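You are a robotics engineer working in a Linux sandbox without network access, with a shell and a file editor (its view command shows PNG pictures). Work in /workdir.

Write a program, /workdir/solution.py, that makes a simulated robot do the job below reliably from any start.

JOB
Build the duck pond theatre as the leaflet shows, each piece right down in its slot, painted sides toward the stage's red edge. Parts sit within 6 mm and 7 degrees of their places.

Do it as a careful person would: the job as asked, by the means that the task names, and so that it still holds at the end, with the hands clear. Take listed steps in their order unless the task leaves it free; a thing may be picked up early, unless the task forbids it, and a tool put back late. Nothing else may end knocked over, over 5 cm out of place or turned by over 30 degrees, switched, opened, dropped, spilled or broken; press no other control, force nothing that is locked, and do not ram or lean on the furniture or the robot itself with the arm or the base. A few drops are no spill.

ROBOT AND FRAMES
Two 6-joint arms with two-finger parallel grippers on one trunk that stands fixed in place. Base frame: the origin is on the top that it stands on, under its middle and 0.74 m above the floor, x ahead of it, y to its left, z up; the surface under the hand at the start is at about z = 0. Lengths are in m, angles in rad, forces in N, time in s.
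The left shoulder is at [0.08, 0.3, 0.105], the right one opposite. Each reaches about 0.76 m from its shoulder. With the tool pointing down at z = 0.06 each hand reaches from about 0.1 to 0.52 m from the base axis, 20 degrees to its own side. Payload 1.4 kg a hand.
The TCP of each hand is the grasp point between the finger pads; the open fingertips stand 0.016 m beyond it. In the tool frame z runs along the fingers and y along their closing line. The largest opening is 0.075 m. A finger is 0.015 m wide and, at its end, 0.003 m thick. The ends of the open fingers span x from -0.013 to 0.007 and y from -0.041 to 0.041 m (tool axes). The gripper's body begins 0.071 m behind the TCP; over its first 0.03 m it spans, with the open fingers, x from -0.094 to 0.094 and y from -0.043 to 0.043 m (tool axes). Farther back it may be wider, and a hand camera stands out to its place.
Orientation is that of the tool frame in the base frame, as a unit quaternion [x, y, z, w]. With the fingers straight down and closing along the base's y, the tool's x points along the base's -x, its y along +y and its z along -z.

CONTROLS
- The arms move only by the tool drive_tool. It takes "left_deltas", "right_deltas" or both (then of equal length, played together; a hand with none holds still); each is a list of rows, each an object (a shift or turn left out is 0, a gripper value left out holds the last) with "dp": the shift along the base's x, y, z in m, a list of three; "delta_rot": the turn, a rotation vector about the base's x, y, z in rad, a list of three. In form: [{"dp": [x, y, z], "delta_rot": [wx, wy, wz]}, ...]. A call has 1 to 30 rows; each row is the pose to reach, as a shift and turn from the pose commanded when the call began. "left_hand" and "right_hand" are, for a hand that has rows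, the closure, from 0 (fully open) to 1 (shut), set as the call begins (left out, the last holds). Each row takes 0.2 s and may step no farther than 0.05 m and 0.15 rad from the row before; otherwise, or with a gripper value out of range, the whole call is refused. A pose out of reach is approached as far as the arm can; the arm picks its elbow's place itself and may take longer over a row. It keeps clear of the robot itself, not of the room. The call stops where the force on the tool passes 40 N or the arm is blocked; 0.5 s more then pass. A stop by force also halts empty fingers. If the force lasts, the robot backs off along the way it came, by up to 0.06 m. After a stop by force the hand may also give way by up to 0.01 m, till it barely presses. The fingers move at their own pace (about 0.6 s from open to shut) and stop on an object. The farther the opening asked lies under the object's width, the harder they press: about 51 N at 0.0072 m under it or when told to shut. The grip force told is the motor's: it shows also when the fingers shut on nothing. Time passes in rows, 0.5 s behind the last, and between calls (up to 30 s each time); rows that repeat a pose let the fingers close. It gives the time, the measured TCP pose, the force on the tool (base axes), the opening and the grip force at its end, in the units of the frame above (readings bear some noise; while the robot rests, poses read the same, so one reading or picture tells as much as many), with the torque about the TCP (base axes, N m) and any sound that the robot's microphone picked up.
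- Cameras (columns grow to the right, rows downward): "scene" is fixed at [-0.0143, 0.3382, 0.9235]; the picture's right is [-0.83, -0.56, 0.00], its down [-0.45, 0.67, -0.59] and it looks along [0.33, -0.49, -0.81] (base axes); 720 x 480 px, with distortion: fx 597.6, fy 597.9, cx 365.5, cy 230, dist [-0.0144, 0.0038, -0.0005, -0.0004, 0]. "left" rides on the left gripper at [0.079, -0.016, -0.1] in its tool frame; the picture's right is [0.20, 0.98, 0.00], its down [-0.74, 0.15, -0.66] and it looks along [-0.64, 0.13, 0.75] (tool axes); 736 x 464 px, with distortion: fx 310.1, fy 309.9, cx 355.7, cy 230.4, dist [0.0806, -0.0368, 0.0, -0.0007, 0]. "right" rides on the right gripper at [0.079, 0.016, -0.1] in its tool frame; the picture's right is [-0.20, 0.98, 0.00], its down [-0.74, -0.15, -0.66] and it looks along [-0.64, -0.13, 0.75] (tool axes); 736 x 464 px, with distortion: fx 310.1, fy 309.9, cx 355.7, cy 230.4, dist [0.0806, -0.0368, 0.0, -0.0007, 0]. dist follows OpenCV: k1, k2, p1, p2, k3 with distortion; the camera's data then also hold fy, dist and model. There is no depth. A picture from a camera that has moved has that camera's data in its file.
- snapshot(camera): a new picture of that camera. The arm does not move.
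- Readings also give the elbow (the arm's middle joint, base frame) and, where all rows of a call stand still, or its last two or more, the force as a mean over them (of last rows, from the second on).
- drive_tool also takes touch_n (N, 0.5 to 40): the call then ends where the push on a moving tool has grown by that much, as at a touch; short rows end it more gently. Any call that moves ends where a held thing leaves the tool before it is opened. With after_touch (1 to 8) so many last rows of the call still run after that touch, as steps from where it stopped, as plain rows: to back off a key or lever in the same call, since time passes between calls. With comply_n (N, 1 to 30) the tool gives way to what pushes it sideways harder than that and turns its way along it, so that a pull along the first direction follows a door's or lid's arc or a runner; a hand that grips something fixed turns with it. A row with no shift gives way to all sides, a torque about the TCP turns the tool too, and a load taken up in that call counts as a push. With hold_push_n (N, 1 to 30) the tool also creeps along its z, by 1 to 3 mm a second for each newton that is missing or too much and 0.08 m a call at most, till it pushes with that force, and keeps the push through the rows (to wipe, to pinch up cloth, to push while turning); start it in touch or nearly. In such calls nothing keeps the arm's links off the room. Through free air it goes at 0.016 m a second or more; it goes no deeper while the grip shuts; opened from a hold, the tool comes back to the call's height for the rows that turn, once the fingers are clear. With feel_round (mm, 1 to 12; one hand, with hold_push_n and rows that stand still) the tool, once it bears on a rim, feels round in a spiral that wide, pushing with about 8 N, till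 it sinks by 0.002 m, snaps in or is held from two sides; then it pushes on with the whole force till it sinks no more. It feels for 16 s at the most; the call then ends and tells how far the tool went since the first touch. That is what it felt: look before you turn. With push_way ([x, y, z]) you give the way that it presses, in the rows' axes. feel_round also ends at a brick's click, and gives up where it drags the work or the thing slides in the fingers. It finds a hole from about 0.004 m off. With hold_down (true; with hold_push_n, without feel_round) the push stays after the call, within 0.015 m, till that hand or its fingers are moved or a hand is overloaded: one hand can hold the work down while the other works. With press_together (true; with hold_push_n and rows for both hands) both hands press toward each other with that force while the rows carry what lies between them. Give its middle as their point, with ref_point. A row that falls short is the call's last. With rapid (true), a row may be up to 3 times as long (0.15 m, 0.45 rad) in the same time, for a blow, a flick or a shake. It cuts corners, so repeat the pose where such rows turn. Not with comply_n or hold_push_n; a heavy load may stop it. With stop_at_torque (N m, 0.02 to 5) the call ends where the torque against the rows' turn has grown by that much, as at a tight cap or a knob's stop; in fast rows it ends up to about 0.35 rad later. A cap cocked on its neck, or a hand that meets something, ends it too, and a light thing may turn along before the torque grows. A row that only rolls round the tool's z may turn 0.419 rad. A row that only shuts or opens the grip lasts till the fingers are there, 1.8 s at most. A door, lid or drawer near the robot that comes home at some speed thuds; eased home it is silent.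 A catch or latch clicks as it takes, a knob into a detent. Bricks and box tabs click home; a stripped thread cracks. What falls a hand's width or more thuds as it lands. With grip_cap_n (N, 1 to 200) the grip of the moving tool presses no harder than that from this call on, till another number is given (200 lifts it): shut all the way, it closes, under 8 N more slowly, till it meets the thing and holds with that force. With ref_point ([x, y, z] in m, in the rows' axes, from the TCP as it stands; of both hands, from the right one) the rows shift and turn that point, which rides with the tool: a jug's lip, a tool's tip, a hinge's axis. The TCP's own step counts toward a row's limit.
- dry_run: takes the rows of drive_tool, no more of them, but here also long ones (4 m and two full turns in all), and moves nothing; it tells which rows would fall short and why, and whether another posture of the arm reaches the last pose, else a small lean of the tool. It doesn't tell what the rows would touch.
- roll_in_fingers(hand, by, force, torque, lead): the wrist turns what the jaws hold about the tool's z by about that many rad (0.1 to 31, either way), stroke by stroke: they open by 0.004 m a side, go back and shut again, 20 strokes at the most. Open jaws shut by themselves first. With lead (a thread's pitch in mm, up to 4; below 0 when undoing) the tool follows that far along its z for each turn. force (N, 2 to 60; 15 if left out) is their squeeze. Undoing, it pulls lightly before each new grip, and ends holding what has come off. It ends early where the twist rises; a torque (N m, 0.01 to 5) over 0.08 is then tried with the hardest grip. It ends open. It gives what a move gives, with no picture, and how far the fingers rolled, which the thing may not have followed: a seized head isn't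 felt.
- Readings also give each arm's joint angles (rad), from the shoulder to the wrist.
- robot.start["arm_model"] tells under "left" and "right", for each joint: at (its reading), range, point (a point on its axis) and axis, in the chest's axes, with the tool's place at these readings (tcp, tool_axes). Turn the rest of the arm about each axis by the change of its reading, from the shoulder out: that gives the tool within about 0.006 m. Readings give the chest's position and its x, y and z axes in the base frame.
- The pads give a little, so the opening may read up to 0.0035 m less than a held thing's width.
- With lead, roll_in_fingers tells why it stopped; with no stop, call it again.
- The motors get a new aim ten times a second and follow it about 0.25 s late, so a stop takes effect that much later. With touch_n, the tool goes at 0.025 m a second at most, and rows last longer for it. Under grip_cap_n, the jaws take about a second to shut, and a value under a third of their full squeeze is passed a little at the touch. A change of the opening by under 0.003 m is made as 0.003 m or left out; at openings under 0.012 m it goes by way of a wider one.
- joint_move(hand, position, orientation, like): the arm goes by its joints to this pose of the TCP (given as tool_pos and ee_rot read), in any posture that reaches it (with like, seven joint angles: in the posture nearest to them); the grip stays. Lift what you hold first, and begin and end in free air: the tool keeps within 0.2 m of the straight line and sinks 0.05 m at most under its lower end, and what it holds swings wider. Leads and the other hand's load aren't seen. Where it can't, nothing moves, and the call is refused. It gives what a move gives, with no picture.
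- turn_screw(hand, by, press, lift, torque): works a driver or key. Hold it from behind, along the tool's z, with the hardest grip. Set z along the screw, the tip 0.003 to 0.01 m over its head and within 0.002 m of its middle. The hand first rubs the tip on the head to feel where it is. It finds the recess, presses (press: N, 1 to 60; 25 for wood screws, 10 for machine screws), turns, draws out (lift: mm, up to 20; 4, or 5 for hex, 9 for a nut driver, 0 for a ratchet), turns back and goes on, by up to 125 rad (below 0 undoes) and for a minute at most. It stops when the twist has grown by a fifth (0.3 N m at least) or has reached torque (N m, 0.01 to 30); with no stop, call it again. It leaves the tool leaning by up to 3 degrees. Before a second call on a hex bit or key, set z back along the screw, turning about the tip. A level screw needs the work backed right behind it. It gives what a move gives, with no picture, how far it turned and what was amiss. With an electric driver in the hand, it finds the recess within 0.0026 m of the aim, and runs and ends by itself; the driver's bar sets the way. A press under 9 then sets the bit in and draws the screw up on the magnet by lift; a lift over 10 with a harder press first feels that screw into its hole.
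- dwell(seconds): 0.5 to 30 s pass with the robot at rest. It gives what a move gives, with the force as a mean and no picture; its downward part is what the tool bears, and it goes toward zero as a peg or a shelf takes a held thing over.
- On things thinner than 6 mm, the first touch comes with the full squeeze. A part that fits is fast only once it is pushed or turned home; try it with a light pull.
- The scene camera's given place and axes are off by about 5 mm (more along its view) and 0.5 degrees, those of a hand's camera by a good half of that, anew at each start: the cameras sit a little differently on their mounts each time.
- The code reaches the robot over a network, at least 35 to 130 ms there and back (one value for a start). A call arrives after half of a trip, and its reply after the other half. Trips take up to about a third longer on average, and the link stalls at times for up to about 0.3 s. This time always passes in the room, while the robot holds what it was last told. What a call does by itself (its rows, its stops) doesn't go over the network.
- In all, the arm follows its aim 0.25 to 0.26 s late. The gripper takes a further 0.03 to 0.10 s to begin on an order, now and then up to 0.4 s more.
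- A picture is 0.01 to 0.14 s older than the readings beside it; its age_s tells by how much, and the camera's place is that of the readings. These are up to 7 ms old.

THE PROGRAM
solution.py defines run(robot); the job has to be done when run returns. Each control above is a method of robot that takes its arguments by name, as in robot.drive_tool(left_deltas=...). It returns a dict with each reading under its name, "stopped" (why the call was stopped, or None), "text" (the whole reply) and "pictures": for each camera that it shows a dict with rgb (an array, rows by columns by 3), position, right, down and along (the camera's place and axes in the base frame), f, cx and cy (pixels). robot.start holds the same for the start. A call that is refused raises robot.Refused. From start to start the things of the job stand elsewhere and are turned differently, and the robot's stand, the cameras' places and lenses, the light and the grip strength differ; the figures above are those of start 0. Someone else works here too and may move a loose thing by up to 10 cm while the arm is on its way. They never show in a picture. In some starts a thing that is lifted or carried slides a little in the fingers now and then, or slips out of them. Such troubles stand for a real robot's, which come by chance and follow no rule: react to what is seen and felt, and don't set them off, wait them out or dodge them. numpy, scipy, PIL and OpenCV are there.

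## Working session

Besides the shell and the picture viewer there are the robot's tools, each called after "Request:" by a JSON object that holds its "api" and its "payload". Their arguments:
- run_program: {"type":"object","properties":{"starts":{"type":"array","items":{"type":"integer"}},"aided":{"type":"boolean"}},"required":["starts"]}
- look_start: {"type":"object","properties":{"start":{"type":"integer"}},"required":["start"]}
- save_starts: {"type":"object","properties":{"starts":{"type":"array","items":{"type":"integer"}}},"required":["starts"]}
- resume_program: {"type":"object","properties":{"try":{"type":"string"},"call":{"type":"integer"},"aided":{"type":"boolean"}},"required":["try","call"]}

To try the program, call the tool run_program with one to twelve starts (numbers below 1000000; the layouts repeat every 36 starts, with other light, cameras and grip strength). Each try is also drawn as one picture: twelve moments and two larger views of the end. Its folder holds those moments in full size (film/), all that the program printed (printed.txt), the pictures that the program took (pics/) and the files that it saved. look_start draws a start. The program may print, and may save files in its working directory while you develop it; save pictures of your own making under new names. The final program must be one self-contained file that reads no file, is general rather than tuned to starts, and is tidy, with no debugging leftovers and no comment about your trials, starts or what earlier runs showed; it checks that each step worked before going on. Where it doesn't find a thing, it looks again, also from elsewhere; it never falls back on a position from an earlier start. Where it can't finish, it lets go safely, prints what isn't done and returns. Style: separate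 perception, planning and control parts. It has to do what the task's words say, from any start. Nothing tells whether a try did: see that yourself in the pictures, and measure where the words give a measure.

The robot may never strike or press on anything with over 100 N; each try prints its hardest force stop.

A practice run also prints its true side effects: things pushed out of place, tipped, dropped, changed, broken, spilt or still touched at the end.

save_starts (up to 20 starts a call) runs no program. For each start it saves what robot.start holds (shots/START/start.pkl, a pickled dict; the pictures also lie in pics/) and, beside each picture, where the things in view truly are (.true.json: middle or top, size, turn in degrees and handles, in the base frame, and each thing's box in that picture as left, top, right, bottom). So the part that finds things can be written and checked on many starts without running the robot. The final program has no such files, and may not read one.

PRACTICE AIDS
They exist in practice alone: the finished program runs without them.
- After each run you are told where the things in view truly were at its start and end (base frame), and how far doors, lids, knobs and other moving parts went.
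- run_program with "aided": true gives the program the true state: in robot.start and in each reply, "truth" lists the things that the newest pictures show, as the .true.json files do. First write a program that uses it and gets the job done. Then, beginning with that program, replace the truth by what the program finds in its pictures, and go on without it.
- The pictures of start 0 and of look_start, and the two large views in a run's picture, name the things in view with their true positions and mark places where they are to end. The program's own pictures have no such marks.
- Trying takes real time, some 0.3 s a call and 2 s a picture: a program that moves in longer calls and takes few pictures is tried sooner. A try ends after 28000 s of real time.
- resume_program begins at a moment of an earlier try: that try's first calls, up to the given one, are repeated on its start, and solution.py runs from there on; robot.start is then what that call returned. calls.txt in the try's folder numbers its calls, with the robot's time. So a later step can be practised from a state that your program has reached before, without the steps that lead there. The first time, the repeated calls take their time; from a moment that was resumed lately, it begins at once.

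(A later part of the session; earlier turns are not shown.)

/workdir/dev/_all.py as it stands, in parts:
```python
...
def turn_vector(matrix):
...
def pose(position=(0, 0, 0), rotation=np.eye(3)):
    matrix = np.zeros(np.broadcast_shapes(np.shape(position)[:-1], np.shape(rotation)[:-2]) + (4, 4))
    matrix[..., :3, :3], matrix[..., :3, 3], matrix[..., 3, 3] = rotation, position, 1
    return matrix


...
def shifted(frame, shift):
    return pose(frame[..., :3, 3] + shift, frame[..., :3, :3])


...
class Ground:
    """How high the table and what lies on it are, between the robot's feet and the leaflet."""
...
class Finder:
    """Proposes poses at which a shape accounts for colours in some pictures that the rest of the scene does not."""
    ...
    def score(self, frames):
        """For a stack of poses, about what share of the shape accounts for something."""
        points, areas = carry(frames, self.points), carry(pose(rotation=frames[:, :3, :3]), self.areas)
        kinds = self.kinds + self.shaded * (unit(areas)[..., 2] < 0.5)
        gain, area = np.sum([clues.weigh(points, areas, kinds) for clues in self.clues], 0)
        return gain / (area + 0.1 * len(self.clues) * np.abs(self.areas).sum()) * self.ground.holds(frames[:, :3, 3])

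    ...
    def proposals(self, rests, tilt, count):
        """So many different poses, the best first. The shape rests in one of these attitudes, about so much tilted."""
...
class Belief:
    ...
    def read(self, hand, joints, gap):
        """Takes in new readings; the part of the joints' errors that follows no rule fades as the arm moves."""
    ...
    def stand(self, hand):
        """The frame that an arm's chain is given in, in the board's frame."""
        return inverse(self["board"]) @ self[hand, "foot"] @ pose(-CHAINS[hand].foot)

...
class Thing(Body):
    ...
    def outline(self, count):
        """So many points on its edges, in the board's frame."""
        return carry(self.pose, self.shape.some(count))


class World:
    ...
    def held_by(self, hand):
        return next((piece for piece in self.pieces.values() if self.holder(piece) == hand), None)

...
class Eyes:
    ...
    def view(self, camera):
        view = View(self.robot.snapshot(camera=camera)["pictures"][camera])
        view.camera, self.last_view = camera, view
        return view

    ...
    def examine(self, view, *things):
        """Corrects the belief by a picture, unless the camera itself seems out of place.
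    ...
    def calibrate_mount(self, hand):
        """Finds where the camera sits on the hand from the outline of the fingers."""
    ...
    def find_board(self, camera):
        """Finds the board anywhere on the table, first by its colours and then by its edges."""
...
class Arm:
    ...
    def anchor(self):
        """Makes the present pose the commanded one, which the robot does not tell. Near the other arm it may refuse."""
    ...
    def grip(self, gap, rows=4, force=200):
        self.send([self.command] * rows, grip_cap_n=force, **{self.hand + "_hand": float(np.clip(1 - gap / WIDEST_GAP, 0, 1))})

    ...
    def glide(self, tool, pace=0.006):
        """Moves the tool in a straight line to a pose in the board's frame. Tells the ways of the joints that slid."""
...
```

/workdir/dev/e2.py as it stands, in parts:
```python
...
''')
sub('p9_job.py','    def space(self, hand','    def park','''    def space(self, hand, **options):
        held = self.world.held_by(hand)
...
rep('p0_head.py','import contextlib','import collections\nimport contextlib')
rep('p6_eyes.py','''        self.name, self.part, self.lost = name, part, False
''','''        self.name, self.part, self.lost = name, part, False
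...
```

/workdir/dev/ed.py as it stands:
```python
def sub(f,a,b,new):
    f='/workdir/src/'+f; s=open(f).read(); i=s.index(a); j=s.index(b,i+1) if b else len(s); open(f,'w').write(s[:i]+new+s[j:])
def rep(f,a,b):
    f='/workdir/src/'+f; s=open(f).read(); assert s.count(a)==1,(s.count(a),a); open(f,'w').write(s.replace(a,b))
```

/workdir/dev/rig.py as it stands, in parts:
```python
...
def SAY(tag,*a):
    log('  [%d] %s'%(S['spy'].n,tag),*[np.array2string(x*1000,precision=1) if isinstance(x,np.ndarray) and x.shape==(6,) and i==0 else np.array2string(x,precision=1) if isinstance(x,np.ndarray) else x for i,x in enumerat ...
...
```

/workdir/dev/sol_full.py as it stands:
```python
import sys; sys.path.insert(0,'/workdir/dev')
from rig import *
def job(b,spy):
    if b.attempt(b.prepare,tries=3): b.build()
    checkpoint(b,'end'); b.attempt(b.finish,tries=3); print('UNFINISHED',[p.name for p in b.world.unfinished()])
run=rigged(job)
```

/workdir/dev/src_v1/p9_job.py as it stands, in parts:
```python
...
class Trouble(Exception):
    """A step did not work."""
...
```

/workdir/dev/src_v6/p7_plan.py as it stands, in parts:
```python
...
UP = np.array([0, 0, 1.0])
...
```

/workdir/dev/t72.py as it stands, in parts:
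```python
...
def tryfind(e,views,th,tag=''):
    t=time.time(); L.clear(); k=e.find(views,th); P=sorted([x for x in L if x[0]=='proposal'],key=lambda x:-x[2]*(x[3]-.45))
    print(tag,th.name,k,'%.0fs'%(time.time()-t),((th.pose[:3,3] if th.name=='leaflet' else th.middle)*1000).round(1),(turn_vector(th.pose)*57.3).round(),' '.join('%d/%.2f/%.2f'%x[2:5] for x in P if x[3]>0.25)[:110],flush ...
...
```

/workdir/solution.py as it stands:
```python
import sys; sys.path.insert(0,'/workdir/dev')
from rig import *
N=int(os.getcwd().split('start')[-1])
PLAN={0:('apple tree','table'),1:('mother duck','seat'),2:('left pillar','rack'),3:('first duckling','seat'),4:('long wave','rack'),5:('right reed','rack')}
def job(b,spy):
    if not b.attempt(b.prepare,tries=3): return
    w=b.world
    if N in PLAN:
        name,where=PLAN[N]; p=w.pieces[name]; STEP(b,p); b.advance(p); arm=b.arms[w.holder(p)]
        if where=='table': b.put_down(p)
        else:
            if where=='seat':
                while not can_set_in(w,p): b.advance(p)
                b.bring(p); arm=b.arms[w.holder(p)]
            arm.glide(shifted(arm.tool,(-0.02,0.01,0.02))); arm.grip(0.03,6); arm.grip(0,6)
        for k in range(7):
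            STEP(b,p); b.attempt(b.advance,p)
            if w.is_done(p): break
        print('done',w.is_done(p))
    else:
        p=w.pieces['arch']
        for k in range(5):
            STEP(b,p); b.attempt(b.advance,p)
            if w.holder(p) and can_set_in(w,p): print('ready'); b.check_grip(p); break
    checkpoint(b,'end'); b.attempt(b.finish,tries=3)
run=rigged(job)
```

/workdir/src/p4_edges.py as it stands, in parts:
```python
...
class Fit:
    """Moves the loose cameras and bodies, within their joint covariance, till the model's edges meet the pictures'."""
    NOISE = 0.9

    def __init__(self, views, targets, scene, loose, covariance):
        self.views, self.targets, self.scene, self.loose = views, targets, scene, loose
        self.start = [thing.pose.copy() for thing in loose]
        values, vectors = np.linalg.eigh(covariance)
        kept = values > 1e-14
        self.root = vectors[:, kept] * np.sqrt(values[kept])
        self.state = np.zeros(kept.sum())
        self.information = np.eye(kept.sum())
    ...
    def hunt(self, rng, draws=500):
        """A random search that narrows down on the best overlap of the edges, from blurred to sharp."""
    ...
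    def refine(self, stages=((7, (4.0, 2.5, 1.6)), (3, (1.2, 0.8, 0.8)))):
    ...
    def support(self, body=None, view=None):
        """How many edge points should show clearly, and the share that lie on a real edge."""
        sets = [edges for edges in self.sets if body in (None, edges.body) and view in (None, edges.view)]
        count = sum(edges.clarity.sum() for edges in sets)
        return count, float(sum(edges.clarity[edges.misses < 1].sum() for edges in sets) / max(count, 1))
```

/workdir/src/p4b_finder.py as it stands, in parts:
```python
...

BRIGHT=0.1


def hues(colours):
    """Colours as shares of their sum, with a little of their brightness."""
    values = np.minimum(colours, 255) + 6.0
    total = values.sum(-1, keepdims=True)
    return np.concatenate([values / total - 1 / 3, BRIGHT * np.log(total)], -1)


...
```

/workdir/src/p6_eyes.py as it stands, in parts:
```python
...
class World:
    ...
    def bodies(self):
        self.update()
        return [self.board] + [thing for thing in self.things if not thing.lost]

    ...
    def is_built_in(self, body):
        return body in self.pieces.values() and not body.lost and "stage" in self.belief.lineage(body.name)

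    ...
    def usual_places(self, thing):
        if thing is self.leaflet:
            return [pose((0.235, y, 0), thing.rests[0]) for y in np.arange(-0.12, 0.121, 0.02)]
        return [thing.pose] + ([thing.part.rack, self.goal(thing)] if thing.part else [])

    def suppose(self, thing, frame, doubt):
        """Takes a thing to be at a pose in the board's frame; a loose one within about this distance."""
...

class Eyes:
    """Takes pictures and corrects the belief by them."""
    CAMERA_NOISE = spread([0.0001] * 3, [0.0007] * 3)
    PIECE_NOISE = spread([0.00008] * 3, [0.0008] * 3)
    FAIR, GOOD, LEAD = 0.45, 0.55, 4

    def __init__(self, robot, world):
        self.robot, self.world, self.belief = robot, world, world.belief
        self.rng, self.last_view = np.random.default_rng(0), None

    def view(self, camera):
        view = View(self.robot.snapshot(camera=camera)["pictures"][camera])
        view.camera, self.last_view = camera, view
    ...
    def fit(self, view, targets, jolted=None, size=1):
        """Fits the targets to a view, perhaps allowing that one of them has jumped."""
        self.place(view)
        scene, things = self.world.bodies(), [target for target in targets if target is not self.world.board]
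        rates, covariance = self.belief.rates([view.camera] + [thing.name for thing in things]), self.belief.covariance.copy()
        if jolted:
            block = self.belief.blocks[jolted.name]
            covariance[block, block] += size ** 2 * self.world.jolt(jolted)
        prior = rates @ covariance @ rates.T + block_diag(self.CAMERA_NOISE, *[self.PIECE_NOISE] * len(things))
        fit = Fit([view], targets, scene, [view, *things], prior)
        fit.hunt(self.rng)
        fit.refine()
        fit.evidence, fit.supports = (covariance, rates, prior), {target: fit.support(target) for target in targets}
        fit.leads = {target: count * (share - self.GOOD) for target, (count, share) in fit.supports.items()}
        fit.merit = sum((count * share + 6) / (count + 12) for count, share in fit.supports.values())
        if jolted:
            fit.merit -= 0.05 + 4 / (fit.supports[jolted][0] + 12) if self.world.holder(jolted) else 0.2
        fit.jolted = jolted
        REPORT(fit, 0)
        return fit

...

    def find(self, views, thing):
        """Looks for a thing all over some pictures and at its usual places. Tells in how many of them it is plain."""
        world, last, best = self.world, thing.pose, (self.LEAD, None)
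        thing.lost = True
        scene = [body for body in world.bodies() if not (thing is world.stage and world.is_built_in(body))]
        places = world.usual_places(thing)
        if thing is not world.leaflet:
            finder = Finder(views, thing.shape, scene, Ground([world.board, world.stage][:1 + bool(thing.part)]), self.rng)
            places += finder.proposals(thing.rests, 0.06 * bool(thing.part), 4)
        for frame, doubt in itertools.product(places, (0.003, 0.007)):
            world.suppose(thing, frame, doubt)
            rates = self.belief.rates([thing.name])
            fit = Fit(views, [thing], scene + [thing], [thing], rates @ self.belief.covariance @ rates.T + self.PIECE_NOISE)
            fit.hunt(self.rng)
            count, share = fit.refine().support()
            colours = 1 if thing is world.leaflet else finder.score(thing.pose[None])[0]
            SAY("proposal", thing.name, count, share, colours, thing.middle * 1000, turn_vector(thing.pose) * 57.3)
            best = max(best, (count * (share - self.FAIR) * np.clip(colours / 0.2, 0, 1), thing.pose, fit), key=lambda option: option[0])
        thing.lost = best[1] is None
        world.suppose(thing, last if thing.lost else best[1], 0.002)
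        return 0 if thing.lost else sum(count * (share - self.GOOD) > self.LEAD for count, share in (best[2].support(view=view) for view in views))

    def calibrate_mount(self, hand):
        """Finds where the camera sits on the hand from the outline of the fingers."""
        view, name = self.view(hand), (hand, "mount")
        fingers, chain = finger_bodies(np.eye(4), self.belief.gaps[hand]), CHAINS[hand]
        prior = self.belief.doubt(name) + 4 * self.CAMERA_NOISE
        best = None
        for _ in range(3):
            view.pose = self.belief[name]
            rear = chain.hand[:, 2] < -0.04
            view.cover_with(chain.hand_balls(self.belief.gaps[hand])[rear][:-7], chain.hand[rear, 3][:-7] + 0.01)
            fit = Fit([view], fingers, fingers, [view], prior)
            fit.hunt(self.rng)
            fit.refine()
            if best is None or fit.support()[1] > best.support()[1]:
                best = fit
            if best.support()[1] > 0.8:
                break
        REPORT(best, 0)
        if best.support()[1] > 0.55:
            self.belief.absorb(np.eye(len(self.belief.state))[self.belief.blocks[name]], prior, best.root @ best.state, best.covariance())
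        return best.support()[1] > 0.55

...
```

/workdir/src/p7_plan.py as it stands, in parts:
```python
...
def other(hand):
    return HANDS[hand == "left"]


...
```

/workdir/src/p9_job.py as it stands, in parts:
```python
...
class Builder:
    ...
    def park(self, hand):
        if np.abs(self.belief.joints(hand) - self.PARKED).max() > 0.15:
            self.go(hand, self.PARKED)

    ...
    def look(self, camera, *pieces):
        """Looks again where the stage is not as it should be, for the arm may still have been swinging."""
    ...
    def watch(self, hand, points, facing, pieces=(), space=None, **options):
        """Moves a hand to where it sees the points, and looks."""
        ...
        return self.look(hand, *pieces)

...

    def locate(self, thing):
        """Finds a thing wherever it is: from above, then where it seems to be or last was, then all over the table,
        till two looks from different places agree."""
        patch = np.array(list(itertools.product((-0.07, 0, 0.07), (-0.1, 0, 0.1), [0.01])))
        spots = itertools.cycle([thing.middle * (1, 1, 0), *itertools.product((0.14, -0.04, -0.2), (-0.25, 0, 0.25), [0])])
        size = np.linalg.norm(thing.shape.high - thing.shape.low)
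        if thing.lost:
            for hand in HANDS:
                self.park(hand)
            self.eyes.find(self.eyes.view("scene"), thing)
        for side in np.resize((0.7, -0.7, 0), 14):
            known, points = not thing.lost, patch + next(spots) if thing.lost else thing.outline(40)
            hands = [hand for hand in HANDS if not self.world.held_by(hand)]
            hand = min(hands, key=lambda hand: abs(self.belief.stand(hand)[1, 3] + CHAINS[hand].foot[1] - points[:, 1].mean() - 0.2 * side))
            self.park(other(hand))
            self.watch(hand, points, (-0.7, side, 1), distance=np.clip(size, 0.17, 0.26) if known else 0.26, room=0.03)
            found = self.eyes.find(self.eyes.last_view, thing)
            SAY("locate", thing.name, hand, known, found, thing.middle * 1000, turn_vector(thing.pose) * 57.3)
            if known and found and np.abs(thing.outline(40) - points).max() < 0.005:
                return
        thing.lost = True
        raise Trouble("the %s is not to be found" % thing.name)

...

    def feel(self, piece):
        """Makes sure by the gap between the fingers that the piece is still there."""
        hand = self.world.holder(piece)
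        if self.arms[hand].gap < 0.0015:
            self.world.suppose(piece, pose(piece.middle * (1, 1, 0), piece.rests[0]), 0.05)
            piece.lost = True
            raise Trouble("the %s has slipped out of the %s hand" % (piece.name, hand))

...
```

```bash
cd /workdir; cat > /tmp/e.py <<'E'
import sys; sys.path.insert(0,'dev')
from ed import *
sub('p6_eyes.py','    def find(self, views','    def calibrate_mount','''    def find(self, views, thing):
        """Looks for a thing all over some pictures and at its usual places. Tells those in which it is plain."""
        def trial(frame, doubt):
            world.suppose(thing, frame, doubt)
            rates = self.belief.rates([thing.name])
            fit = Fit(views, [thing], scene + [thing], [thing], rates @ self.belief.covariance @ rates.T + self.PIECE_NOISE)
            fit.hunt(self.rng)
            count, share = fit.refine().support()
            colours = finder.score(thing.pose[None])[0] if finder else 1
            SAY("proposal", thing.name, count, share, colours, thing.middle * 1000, turn_vector(thing.pose) * 57.3)
            plain = [view for view in views if fit.lead(view=view) > self.LEAD]
            return Finding(count * (share - self.FAIR) * np.clip(colours / 0.08, 0, 1), thing.pose, plain)

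        world, last, thing.lost = self.world, thing.pose, True
        scene = [body for body in world.bodies() if not (thing is world.stage and world.is_built_in(body))]
        ground = Ground([world.board, world.stage][:1 + bool(thing.part)])
        finder = None if thing is world.leaflet else Finder(views, thing.shape, scene, ground, self.rng)
        places = world.usual_places(thing) + (finder.proposals(thing.rests, 0.06 * bool(thing.part), 4) if finder else [])
        best = max(itertools.starmap(trial, itertools.product(places, (0.003, 0.007))), key=lambda finding: finding.merit)
        for doubt in (0.002, 0.004) * 3:
            best = max(best, trial(best.pose, doubt), key=lambda finding: finding.merit)
        thing.lost = best.merit < self.LEAD
        world.suppose(thing, last if thing.lost else best.pose, 0.002)
        return [] if thing.lost else best.plain

''')
rep('p6_eyes.py','''class Eyes:''','''Finding = collections.namedtuple("Finding", "merit pose plain")


class Eyes:''')
rep('p6_eyes.py',"fit.leads = {target: count * (share - self.GOOD) for target, (count, share) in fit.supports.items()}","fit.leads = {target: fit.lead(target) for target in targets}")
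rep('p6_eyes.py',"FAIR, GOOD, LEAD = 0.45, 0.55, 4","FAIR, LEAD = 0.45, 4")
rep('p4_edges.py',"    NOISE = 0.9\n","    NOISE, GOOD = 0.9, 0.55\n")
open('/workdir/src/p4_edges.py','a').write('''
    def lead(self, body=None, view=None):
        """How many more of them lie on a real edge than a good fit needs."""
        count, share = self.support(body, view)
        return count * (share - self.GOOD)
''')
E
python3 /tmp/e.py && grep -n "GOOD" src/*.py; sed -i 's/k=e.find(views,th)/k=len(e.find(views,th))/' dev/t72.py; python3 dev/t72.py 82 6 15 16| grep -v leaflet
```

```text
src/p4_edges.py:178:    NOISE, GOOD = 0.9, 0.55
src/p4_edges.py:280:        return count * (share - self.GOOD)
82 [10, 12, 16, 18, 21, 25, 27, 30, 33, 35, 39, 43]
[10] arch 1 2s [ 221.2 -172.3   15.2] [ -1. -96.   2.] 26/0.74/0.17 25/0.74/0.15 25/0.73/0.13 25/0.72/0.17 25/0.72/0.17 25/0.70/0.15 23/0.72/0.14 22/0.72/0.12 23/0.7
[10, 12, 16, 18, 21, 25, 27] arch 6 8s [ 226.7 -173.6   10.4] [113.   0. 140.] 130/0.90/0.10 148/0.85/0.10 131/0.89/0.10 153/0.83/0.09 132/0.89/0.11 132/0.89/0.11 129/0.89/0.12 131/0.89/0.1
[10, 30, 33] arch 3 4s [ 227.3 -173.7   10.2] [-113.   -0. -140.] 92/0.92/0.16 92/0.92/0.16 92/0.92/0.16 92/0.92/0.16 92/0.92/0.16 92/0.92/0.16 90/0.92/0.16 82/0.90/0.17 72/0.7
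6 [10, 12, 16, 18, 21, 25, 27, 30, 34, 36, 39, 42, 44]
[10] arch 1 2s [217.6  38.1  22.3] [  -9.    0. -179.] 35/0.97/0.23 49/0.65/0.29 18/0.89/0.23 18/0.89/0.23 18/0.89/0.23 17/0.89/0.23 16/0.88/0.23 16/0.88/0.24 39/0.6
[10, 12, 16, 18, 21, 25, 27] arch 6 9s [221.2  36.9  21. ] [   3.    0. -179.] 325/0.86/0.16 323/0.85/0.16 307/0.84/0.16 293/0.84/0.15 288/0.84/0.15 278/0.83/0.15 275/0.83/0.15 273/0.82/0.1
[10, 30, 34] arch 3 4s [221.4  36.8  21.4] [   5.    0. -179.] 189/0.84/0.10 212/0.78/0.12 159/0.81/0.10 159/0.81/0.10 147/0.83/0.09 152/0.81/0.09 152/0.81/0.09 149/0.81/0.0
15 [11, 13, 17, 19, 22, 26, 28, 31, 33, 35, 38, 40]
[11] arch 1 2s [ 213.9 -120.7   34.1] [ 1. -3. -2.] 117/0.92/0.17 117/0.92/0.15 117/0.92/0.15 117/0.91/0.15 117/0.91/0.15 117/0.91/0.15 117/0.91/0.15 115/0.91/0.1
[11, 13, 17, 19, 22, 26, 28] arch 7 8s [ 220.3 -128.4   20.4] [-0.  1. -2.] 849/0.86/0.28 852/0.85/0.28 848/0.86/0.28 850/0.85/0.28 851/0.85/0.28 842/0.85/0.28 844/0.85/0.28 856/0.85/0.2
[11, 31, 33] arch 3 4s [ 220.7 -128.6   20.6] [-0.  0. -2.] 609/0.91/0.25 608/0.90/0.26 608/0.91/0.25 609/0.90/0.25 608/0.90/0.25 606/0.90/0.25 610/0.90/0.25 609/0.90/0.2
16 [11, 13, 17, 19, 22, 27, 30, 33, 35, 37, 40, 44]
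[11] arch 1 2s [193.7 -16.1  29. ] [-0.  1.  2.] 163/0.76/0.34 163/0.75/0.34 164/0.74/0.34 163/0.74/0.34 163/0.74/0.34 164/0.74/0.34 164/0.74/0.34 164/0.74/0.3
[11, 13, 17, 19, 22, 27, 30] arch 7 10s [193.8 -15.8  28.9] [0. 2. 2.] 1436/0.90/0.40 1435/0.90/0.40 1436/0.90/0.40 1436/0.90/0.40 1435/0.90/0.40 1436/0.90/0.40 1435/0.90/0.40 1435/
[11, 33, 35] arch 3 5s [194.  -16.   29.3] [-0.  1.  2.] 942/0.94/0.39 942/0.94/0.39 942/0.94/0.39 942/0.94/0.39 942/0.94/0.39 942/0.94/0.39 942/0.94/0.39 942/0.94/0.3
```

```bash
cd /workdir; cat > /tmp/e.py <<'E'
import sys; sys.path.insert(0,'dev')
from ed import *
sub('p9_job.py','    def locate(self','    def feel(self','''    def locate(self, thing, views=()):
        """Finds a thing wherever it is: from above, then where it seems to be or last was, then all over the table,
        till it is plain in two pictures of the hands' cameras. There may be some pictures to begin with."""
        patch = np.array(list(itertools.product((-0.07, 0, 0.07), (-0.1, 0, 0.1), [0.01])))
        spots = itertools.cycle([thing.middle * (1, 1, 0), *itertools.product((0.14, -0.04, -0.2), (-0.25, 0, 0.25), [0])])
        views, size = collections.deque(views, 7), np.linalg.norm(thing.shape.high - thing.shape.low)
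        if thing.lost and not views:
            for hand in HANDS:
                self.park(hand)
            views.append(self.eyes.view("scene"))
            self.eyes.examine(views[0])
        for side in np.resize((0.7, -0.7, 0), 14):
            plain = self.eyes.find(views, thing) if views else []
            SAY("locate", thing.name, len(views), len(plain), thing.middle * 1000, turn_vector(thing.pose) * 57.3)
            if sum(view.camera in HANDS for view in plain) >= 2:
                return
            points = patch + next(spots) if thing.lost else thing.outline(40)
            hands = [hand for hand in HANDS if not self.world.held_by(hand)]
            hand = min(hands, key=lambda hand: abs(self.belief.stand(hand)[1, 3] + CHAINS[hand].foot[1] - points[:, 1].mean() - 0.2 * side))
            self.park(other(hand))
            self.watch(hand, points, (-0.7, side, 1), distance=0.26 if thing.lost else np.clip(size, 0.17, 0.26), room=0.03)
            views.append(self.eyes.last_view)
        thing.lost = True
        raise Trouble("the %s is not to be found" % thing.name)

    def prepare(self):
        """Finds the board and the leaflet, learns the errors of the arms and cameras, and finds what lies loose."""
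        found = self.eyes.find_board("scene")
        for hand, arm in self.arms.items():
            arm.anchor()
            self.eyes.calibrate_mount(hand)
            arm.glide(shifted(arm.tool, 0.03 * UP), 0.02)
            self.park(hand)
        if not (found or any(self.eyes.find_board(camera) for camera in ("scene", *HANDS))):
            raise Trouble("the kit is not in sight")
        staged, views = self.look("scene").get(self.world.stage), [self.eyes.last_view]
        self.eyes.find(views, self.world.leaflet)
        if not staged:
            self.locate(self.world.stage)
        for hand, arm in self.arms.items():
            side = -CHAINS[hand].side
            for (x, y), (u, v), distance in (((0.03, 0.12), (-0.3, 0.2), 0.33), ((0, 0), (0, 1), 0.25), ((0.03, 0.2), (-0.8, -0.3), 0.25)):
                spots = np.array(list(itertools.product((-0.08, 0, 0.08), (-0.1, 0, 0.1), [0.03]))) + (x, side * y, 0)
                self.watch(hand, spots, (u, side * v, 1), distance=distance, room=0.039)
                views.append(self.eyes.last_view)
                if arm.gap > 0.05:
                    arm.grip(0.014, 5)
                    self.eyes.calibrate_mount(hand)
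            self.park(hand)
        self.eyes.find(views, self.world.leaflet)
        SAY("leaflet", self.world.leaflet.lost, self.world.leaflet.pose[:3, 3] * 1000)
        for piece in filter(self.world.is_loose, self.world.pieces.values()):
            self.locate(piece, views)

''')
rep('p4b_finder.py',"BRIGHT=0.1\n\n\n","")
rep('p4b_finder.py',"BRIGHT * np.log","0.1 * np.log")
E
python3 /tmp/e.py; cat dev/fake.py; grep -n "def choose_rest" -A12 src/p7_plan.py
```

```text
"""kinematic stand-in used only to shake out code errors"""
import rig; from rig import *
class Fake:
    class Refused(Exception): pass
    def __init__(s,n):
        s.start=start(n); s.r=dict(s.start); s.c={h:pose(s.r[h+'_tool_pos'],Rotation.from_quat(s.r[h+'_ee_rot']).as_matrix()) for h in HANDS}; s.w=None; s.rows=0
    def _follow(s,h,tool):
        if not hasattr(s,'q'): s.q={k:CHAINS[k].solve(s.c[k]) for k in HANDS}; s.rng=np.random.default_rng(0)
        c=CHAINS[h].solve(tool)-Arm.BIAS; f=Arm.LEAD+Arm.LEAD_PER_LOAD*np.abs(CHAINS[h].load(c)); d=c-s.q[h]
        s.q[h]=np.where(np.abs(d)>f*1.05,c-np.sign(d)*f*(1+s.rng.normal(0,0.1,6)),s.q[h])
    def _r(s):
        for h in HANDS:
            s._follow(h,s.c[h]); t=CHAINS[h].tool(s.q[h])
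            s.r[h+'_tool_pos']=t[:3,3]; s.r[h+'_ee_rot']=Rotation.from_matrix(t[:3,:3]).as_quat(); s.r[h+'_joint angles']=np.insert(s.q[h],2,0)
        return dict(s.r)
    def joint_move(s,hand,position,orientation,like): s.c[hand]=pose(position,Rotation.from_quat(orientation).as_matrix()); return s._r()
    def drive_tool(s,**kw):
        for h in HANDS:
            if h+'_deltas' in kw:
                R=np.array([[0]*6]+[r['dp']+r['delta_rot'] for r in kw[h+'_deltas']]); s.rows+=len(R)-1
                for a,b in zip(R,R[1:]): assert np.linalg.norm((a-b)[:3])<.05 and np.linalg.norm(turn_vector(turn(a[3:])@turn(b[3:]).T))<.15,(a,b)
                for r in R[1:]: s._follow(h,nudged(s.c[h],r))
                s.c[h]=nudged(s.c[h],R[-1])
            if h+'_hand' in kw: s.r[h+'_finger_gap']=.075*(1-kw[h+'_hand']) or S.get('width',.004)-.0008
        return s._r()
    def snapshot(s,camera): return s.start
    def dwell(s,seconds): return s._r()
if __name__=='__main__':
    lib.Eyes.examine=lambda s,c,*a: s.world.update() or dict.fromkeys([s.world.board,s.world.stage,*a],True); lib.Eyes.calibrate_mount=lambda s,h: True; lib.Eyes.find=lambda s,v,t: setattr(t,'lost',False) or True
    os.chdir('/tmp'); sys.path.insert(0,'/workdir'); import solution; f=Fake(int(sys.argv[1])); solution.run(f); print('rows',f.rows)
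412:def choose_rest(space, rng):
413-    """A pose of the tool at which its load and it are as low as can be, 0.02 m over a bare part of the table."""
414-    tools = space.tool(rng.uniform(space.chain.LOW, space.chain.HIGH, (20000, 6)))
415-    points = carry(tools, np.r_[space.load[::8], space.chain.hand_balls(space.gap)[::8]])
416-    tools = shifted(tools, np.outer(0.025 - points[..., 2].min(1), UP))
417-    heights = carry(tools, space.load[::8])[..., 2].mean(1)
418-    order = np.argsort(heights)
419-    order = order[(space.margin(space.solve(tools[order])) > 0.15) & (np.abs(tools[order, :2, 3]) < (0.25, 0.5)).all(1)][:600]
420-    free = order[space.clearance(space.solve(tools[order])) > 0.016]
421-    return tools[free[0]] if len(free) else None
422-
423-
424-def choose_view(world, space, hand, points, facing, rng, distance=0.15, room=0.02):
```

```bash
cd /workdir; python3 - <<'E'
s=open('dev/fake.py').read()
s=s.replace("lib.Eyes.find=lambda s,v,t: setattr(t,'lost',False) or True","lib.Eyes.find=lambda s,v,t: setattr(t,'lost',False) or list(v)")
open('dev/fake.py','w').write(s)
E
cp dev/sol_full.py solution.py; time python3 dev/fake.py 0 2>&1 | tail -8; grep -h "failed" runs/017_*/full.txt | sort | uniq -c
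```

```text
UNFINISHED []
calls 513 real 99 in calls 1 cpu 99 MB 201
rows 4158
real	1m39.113s
user	1m38.153s
sys	0m0.828s
```

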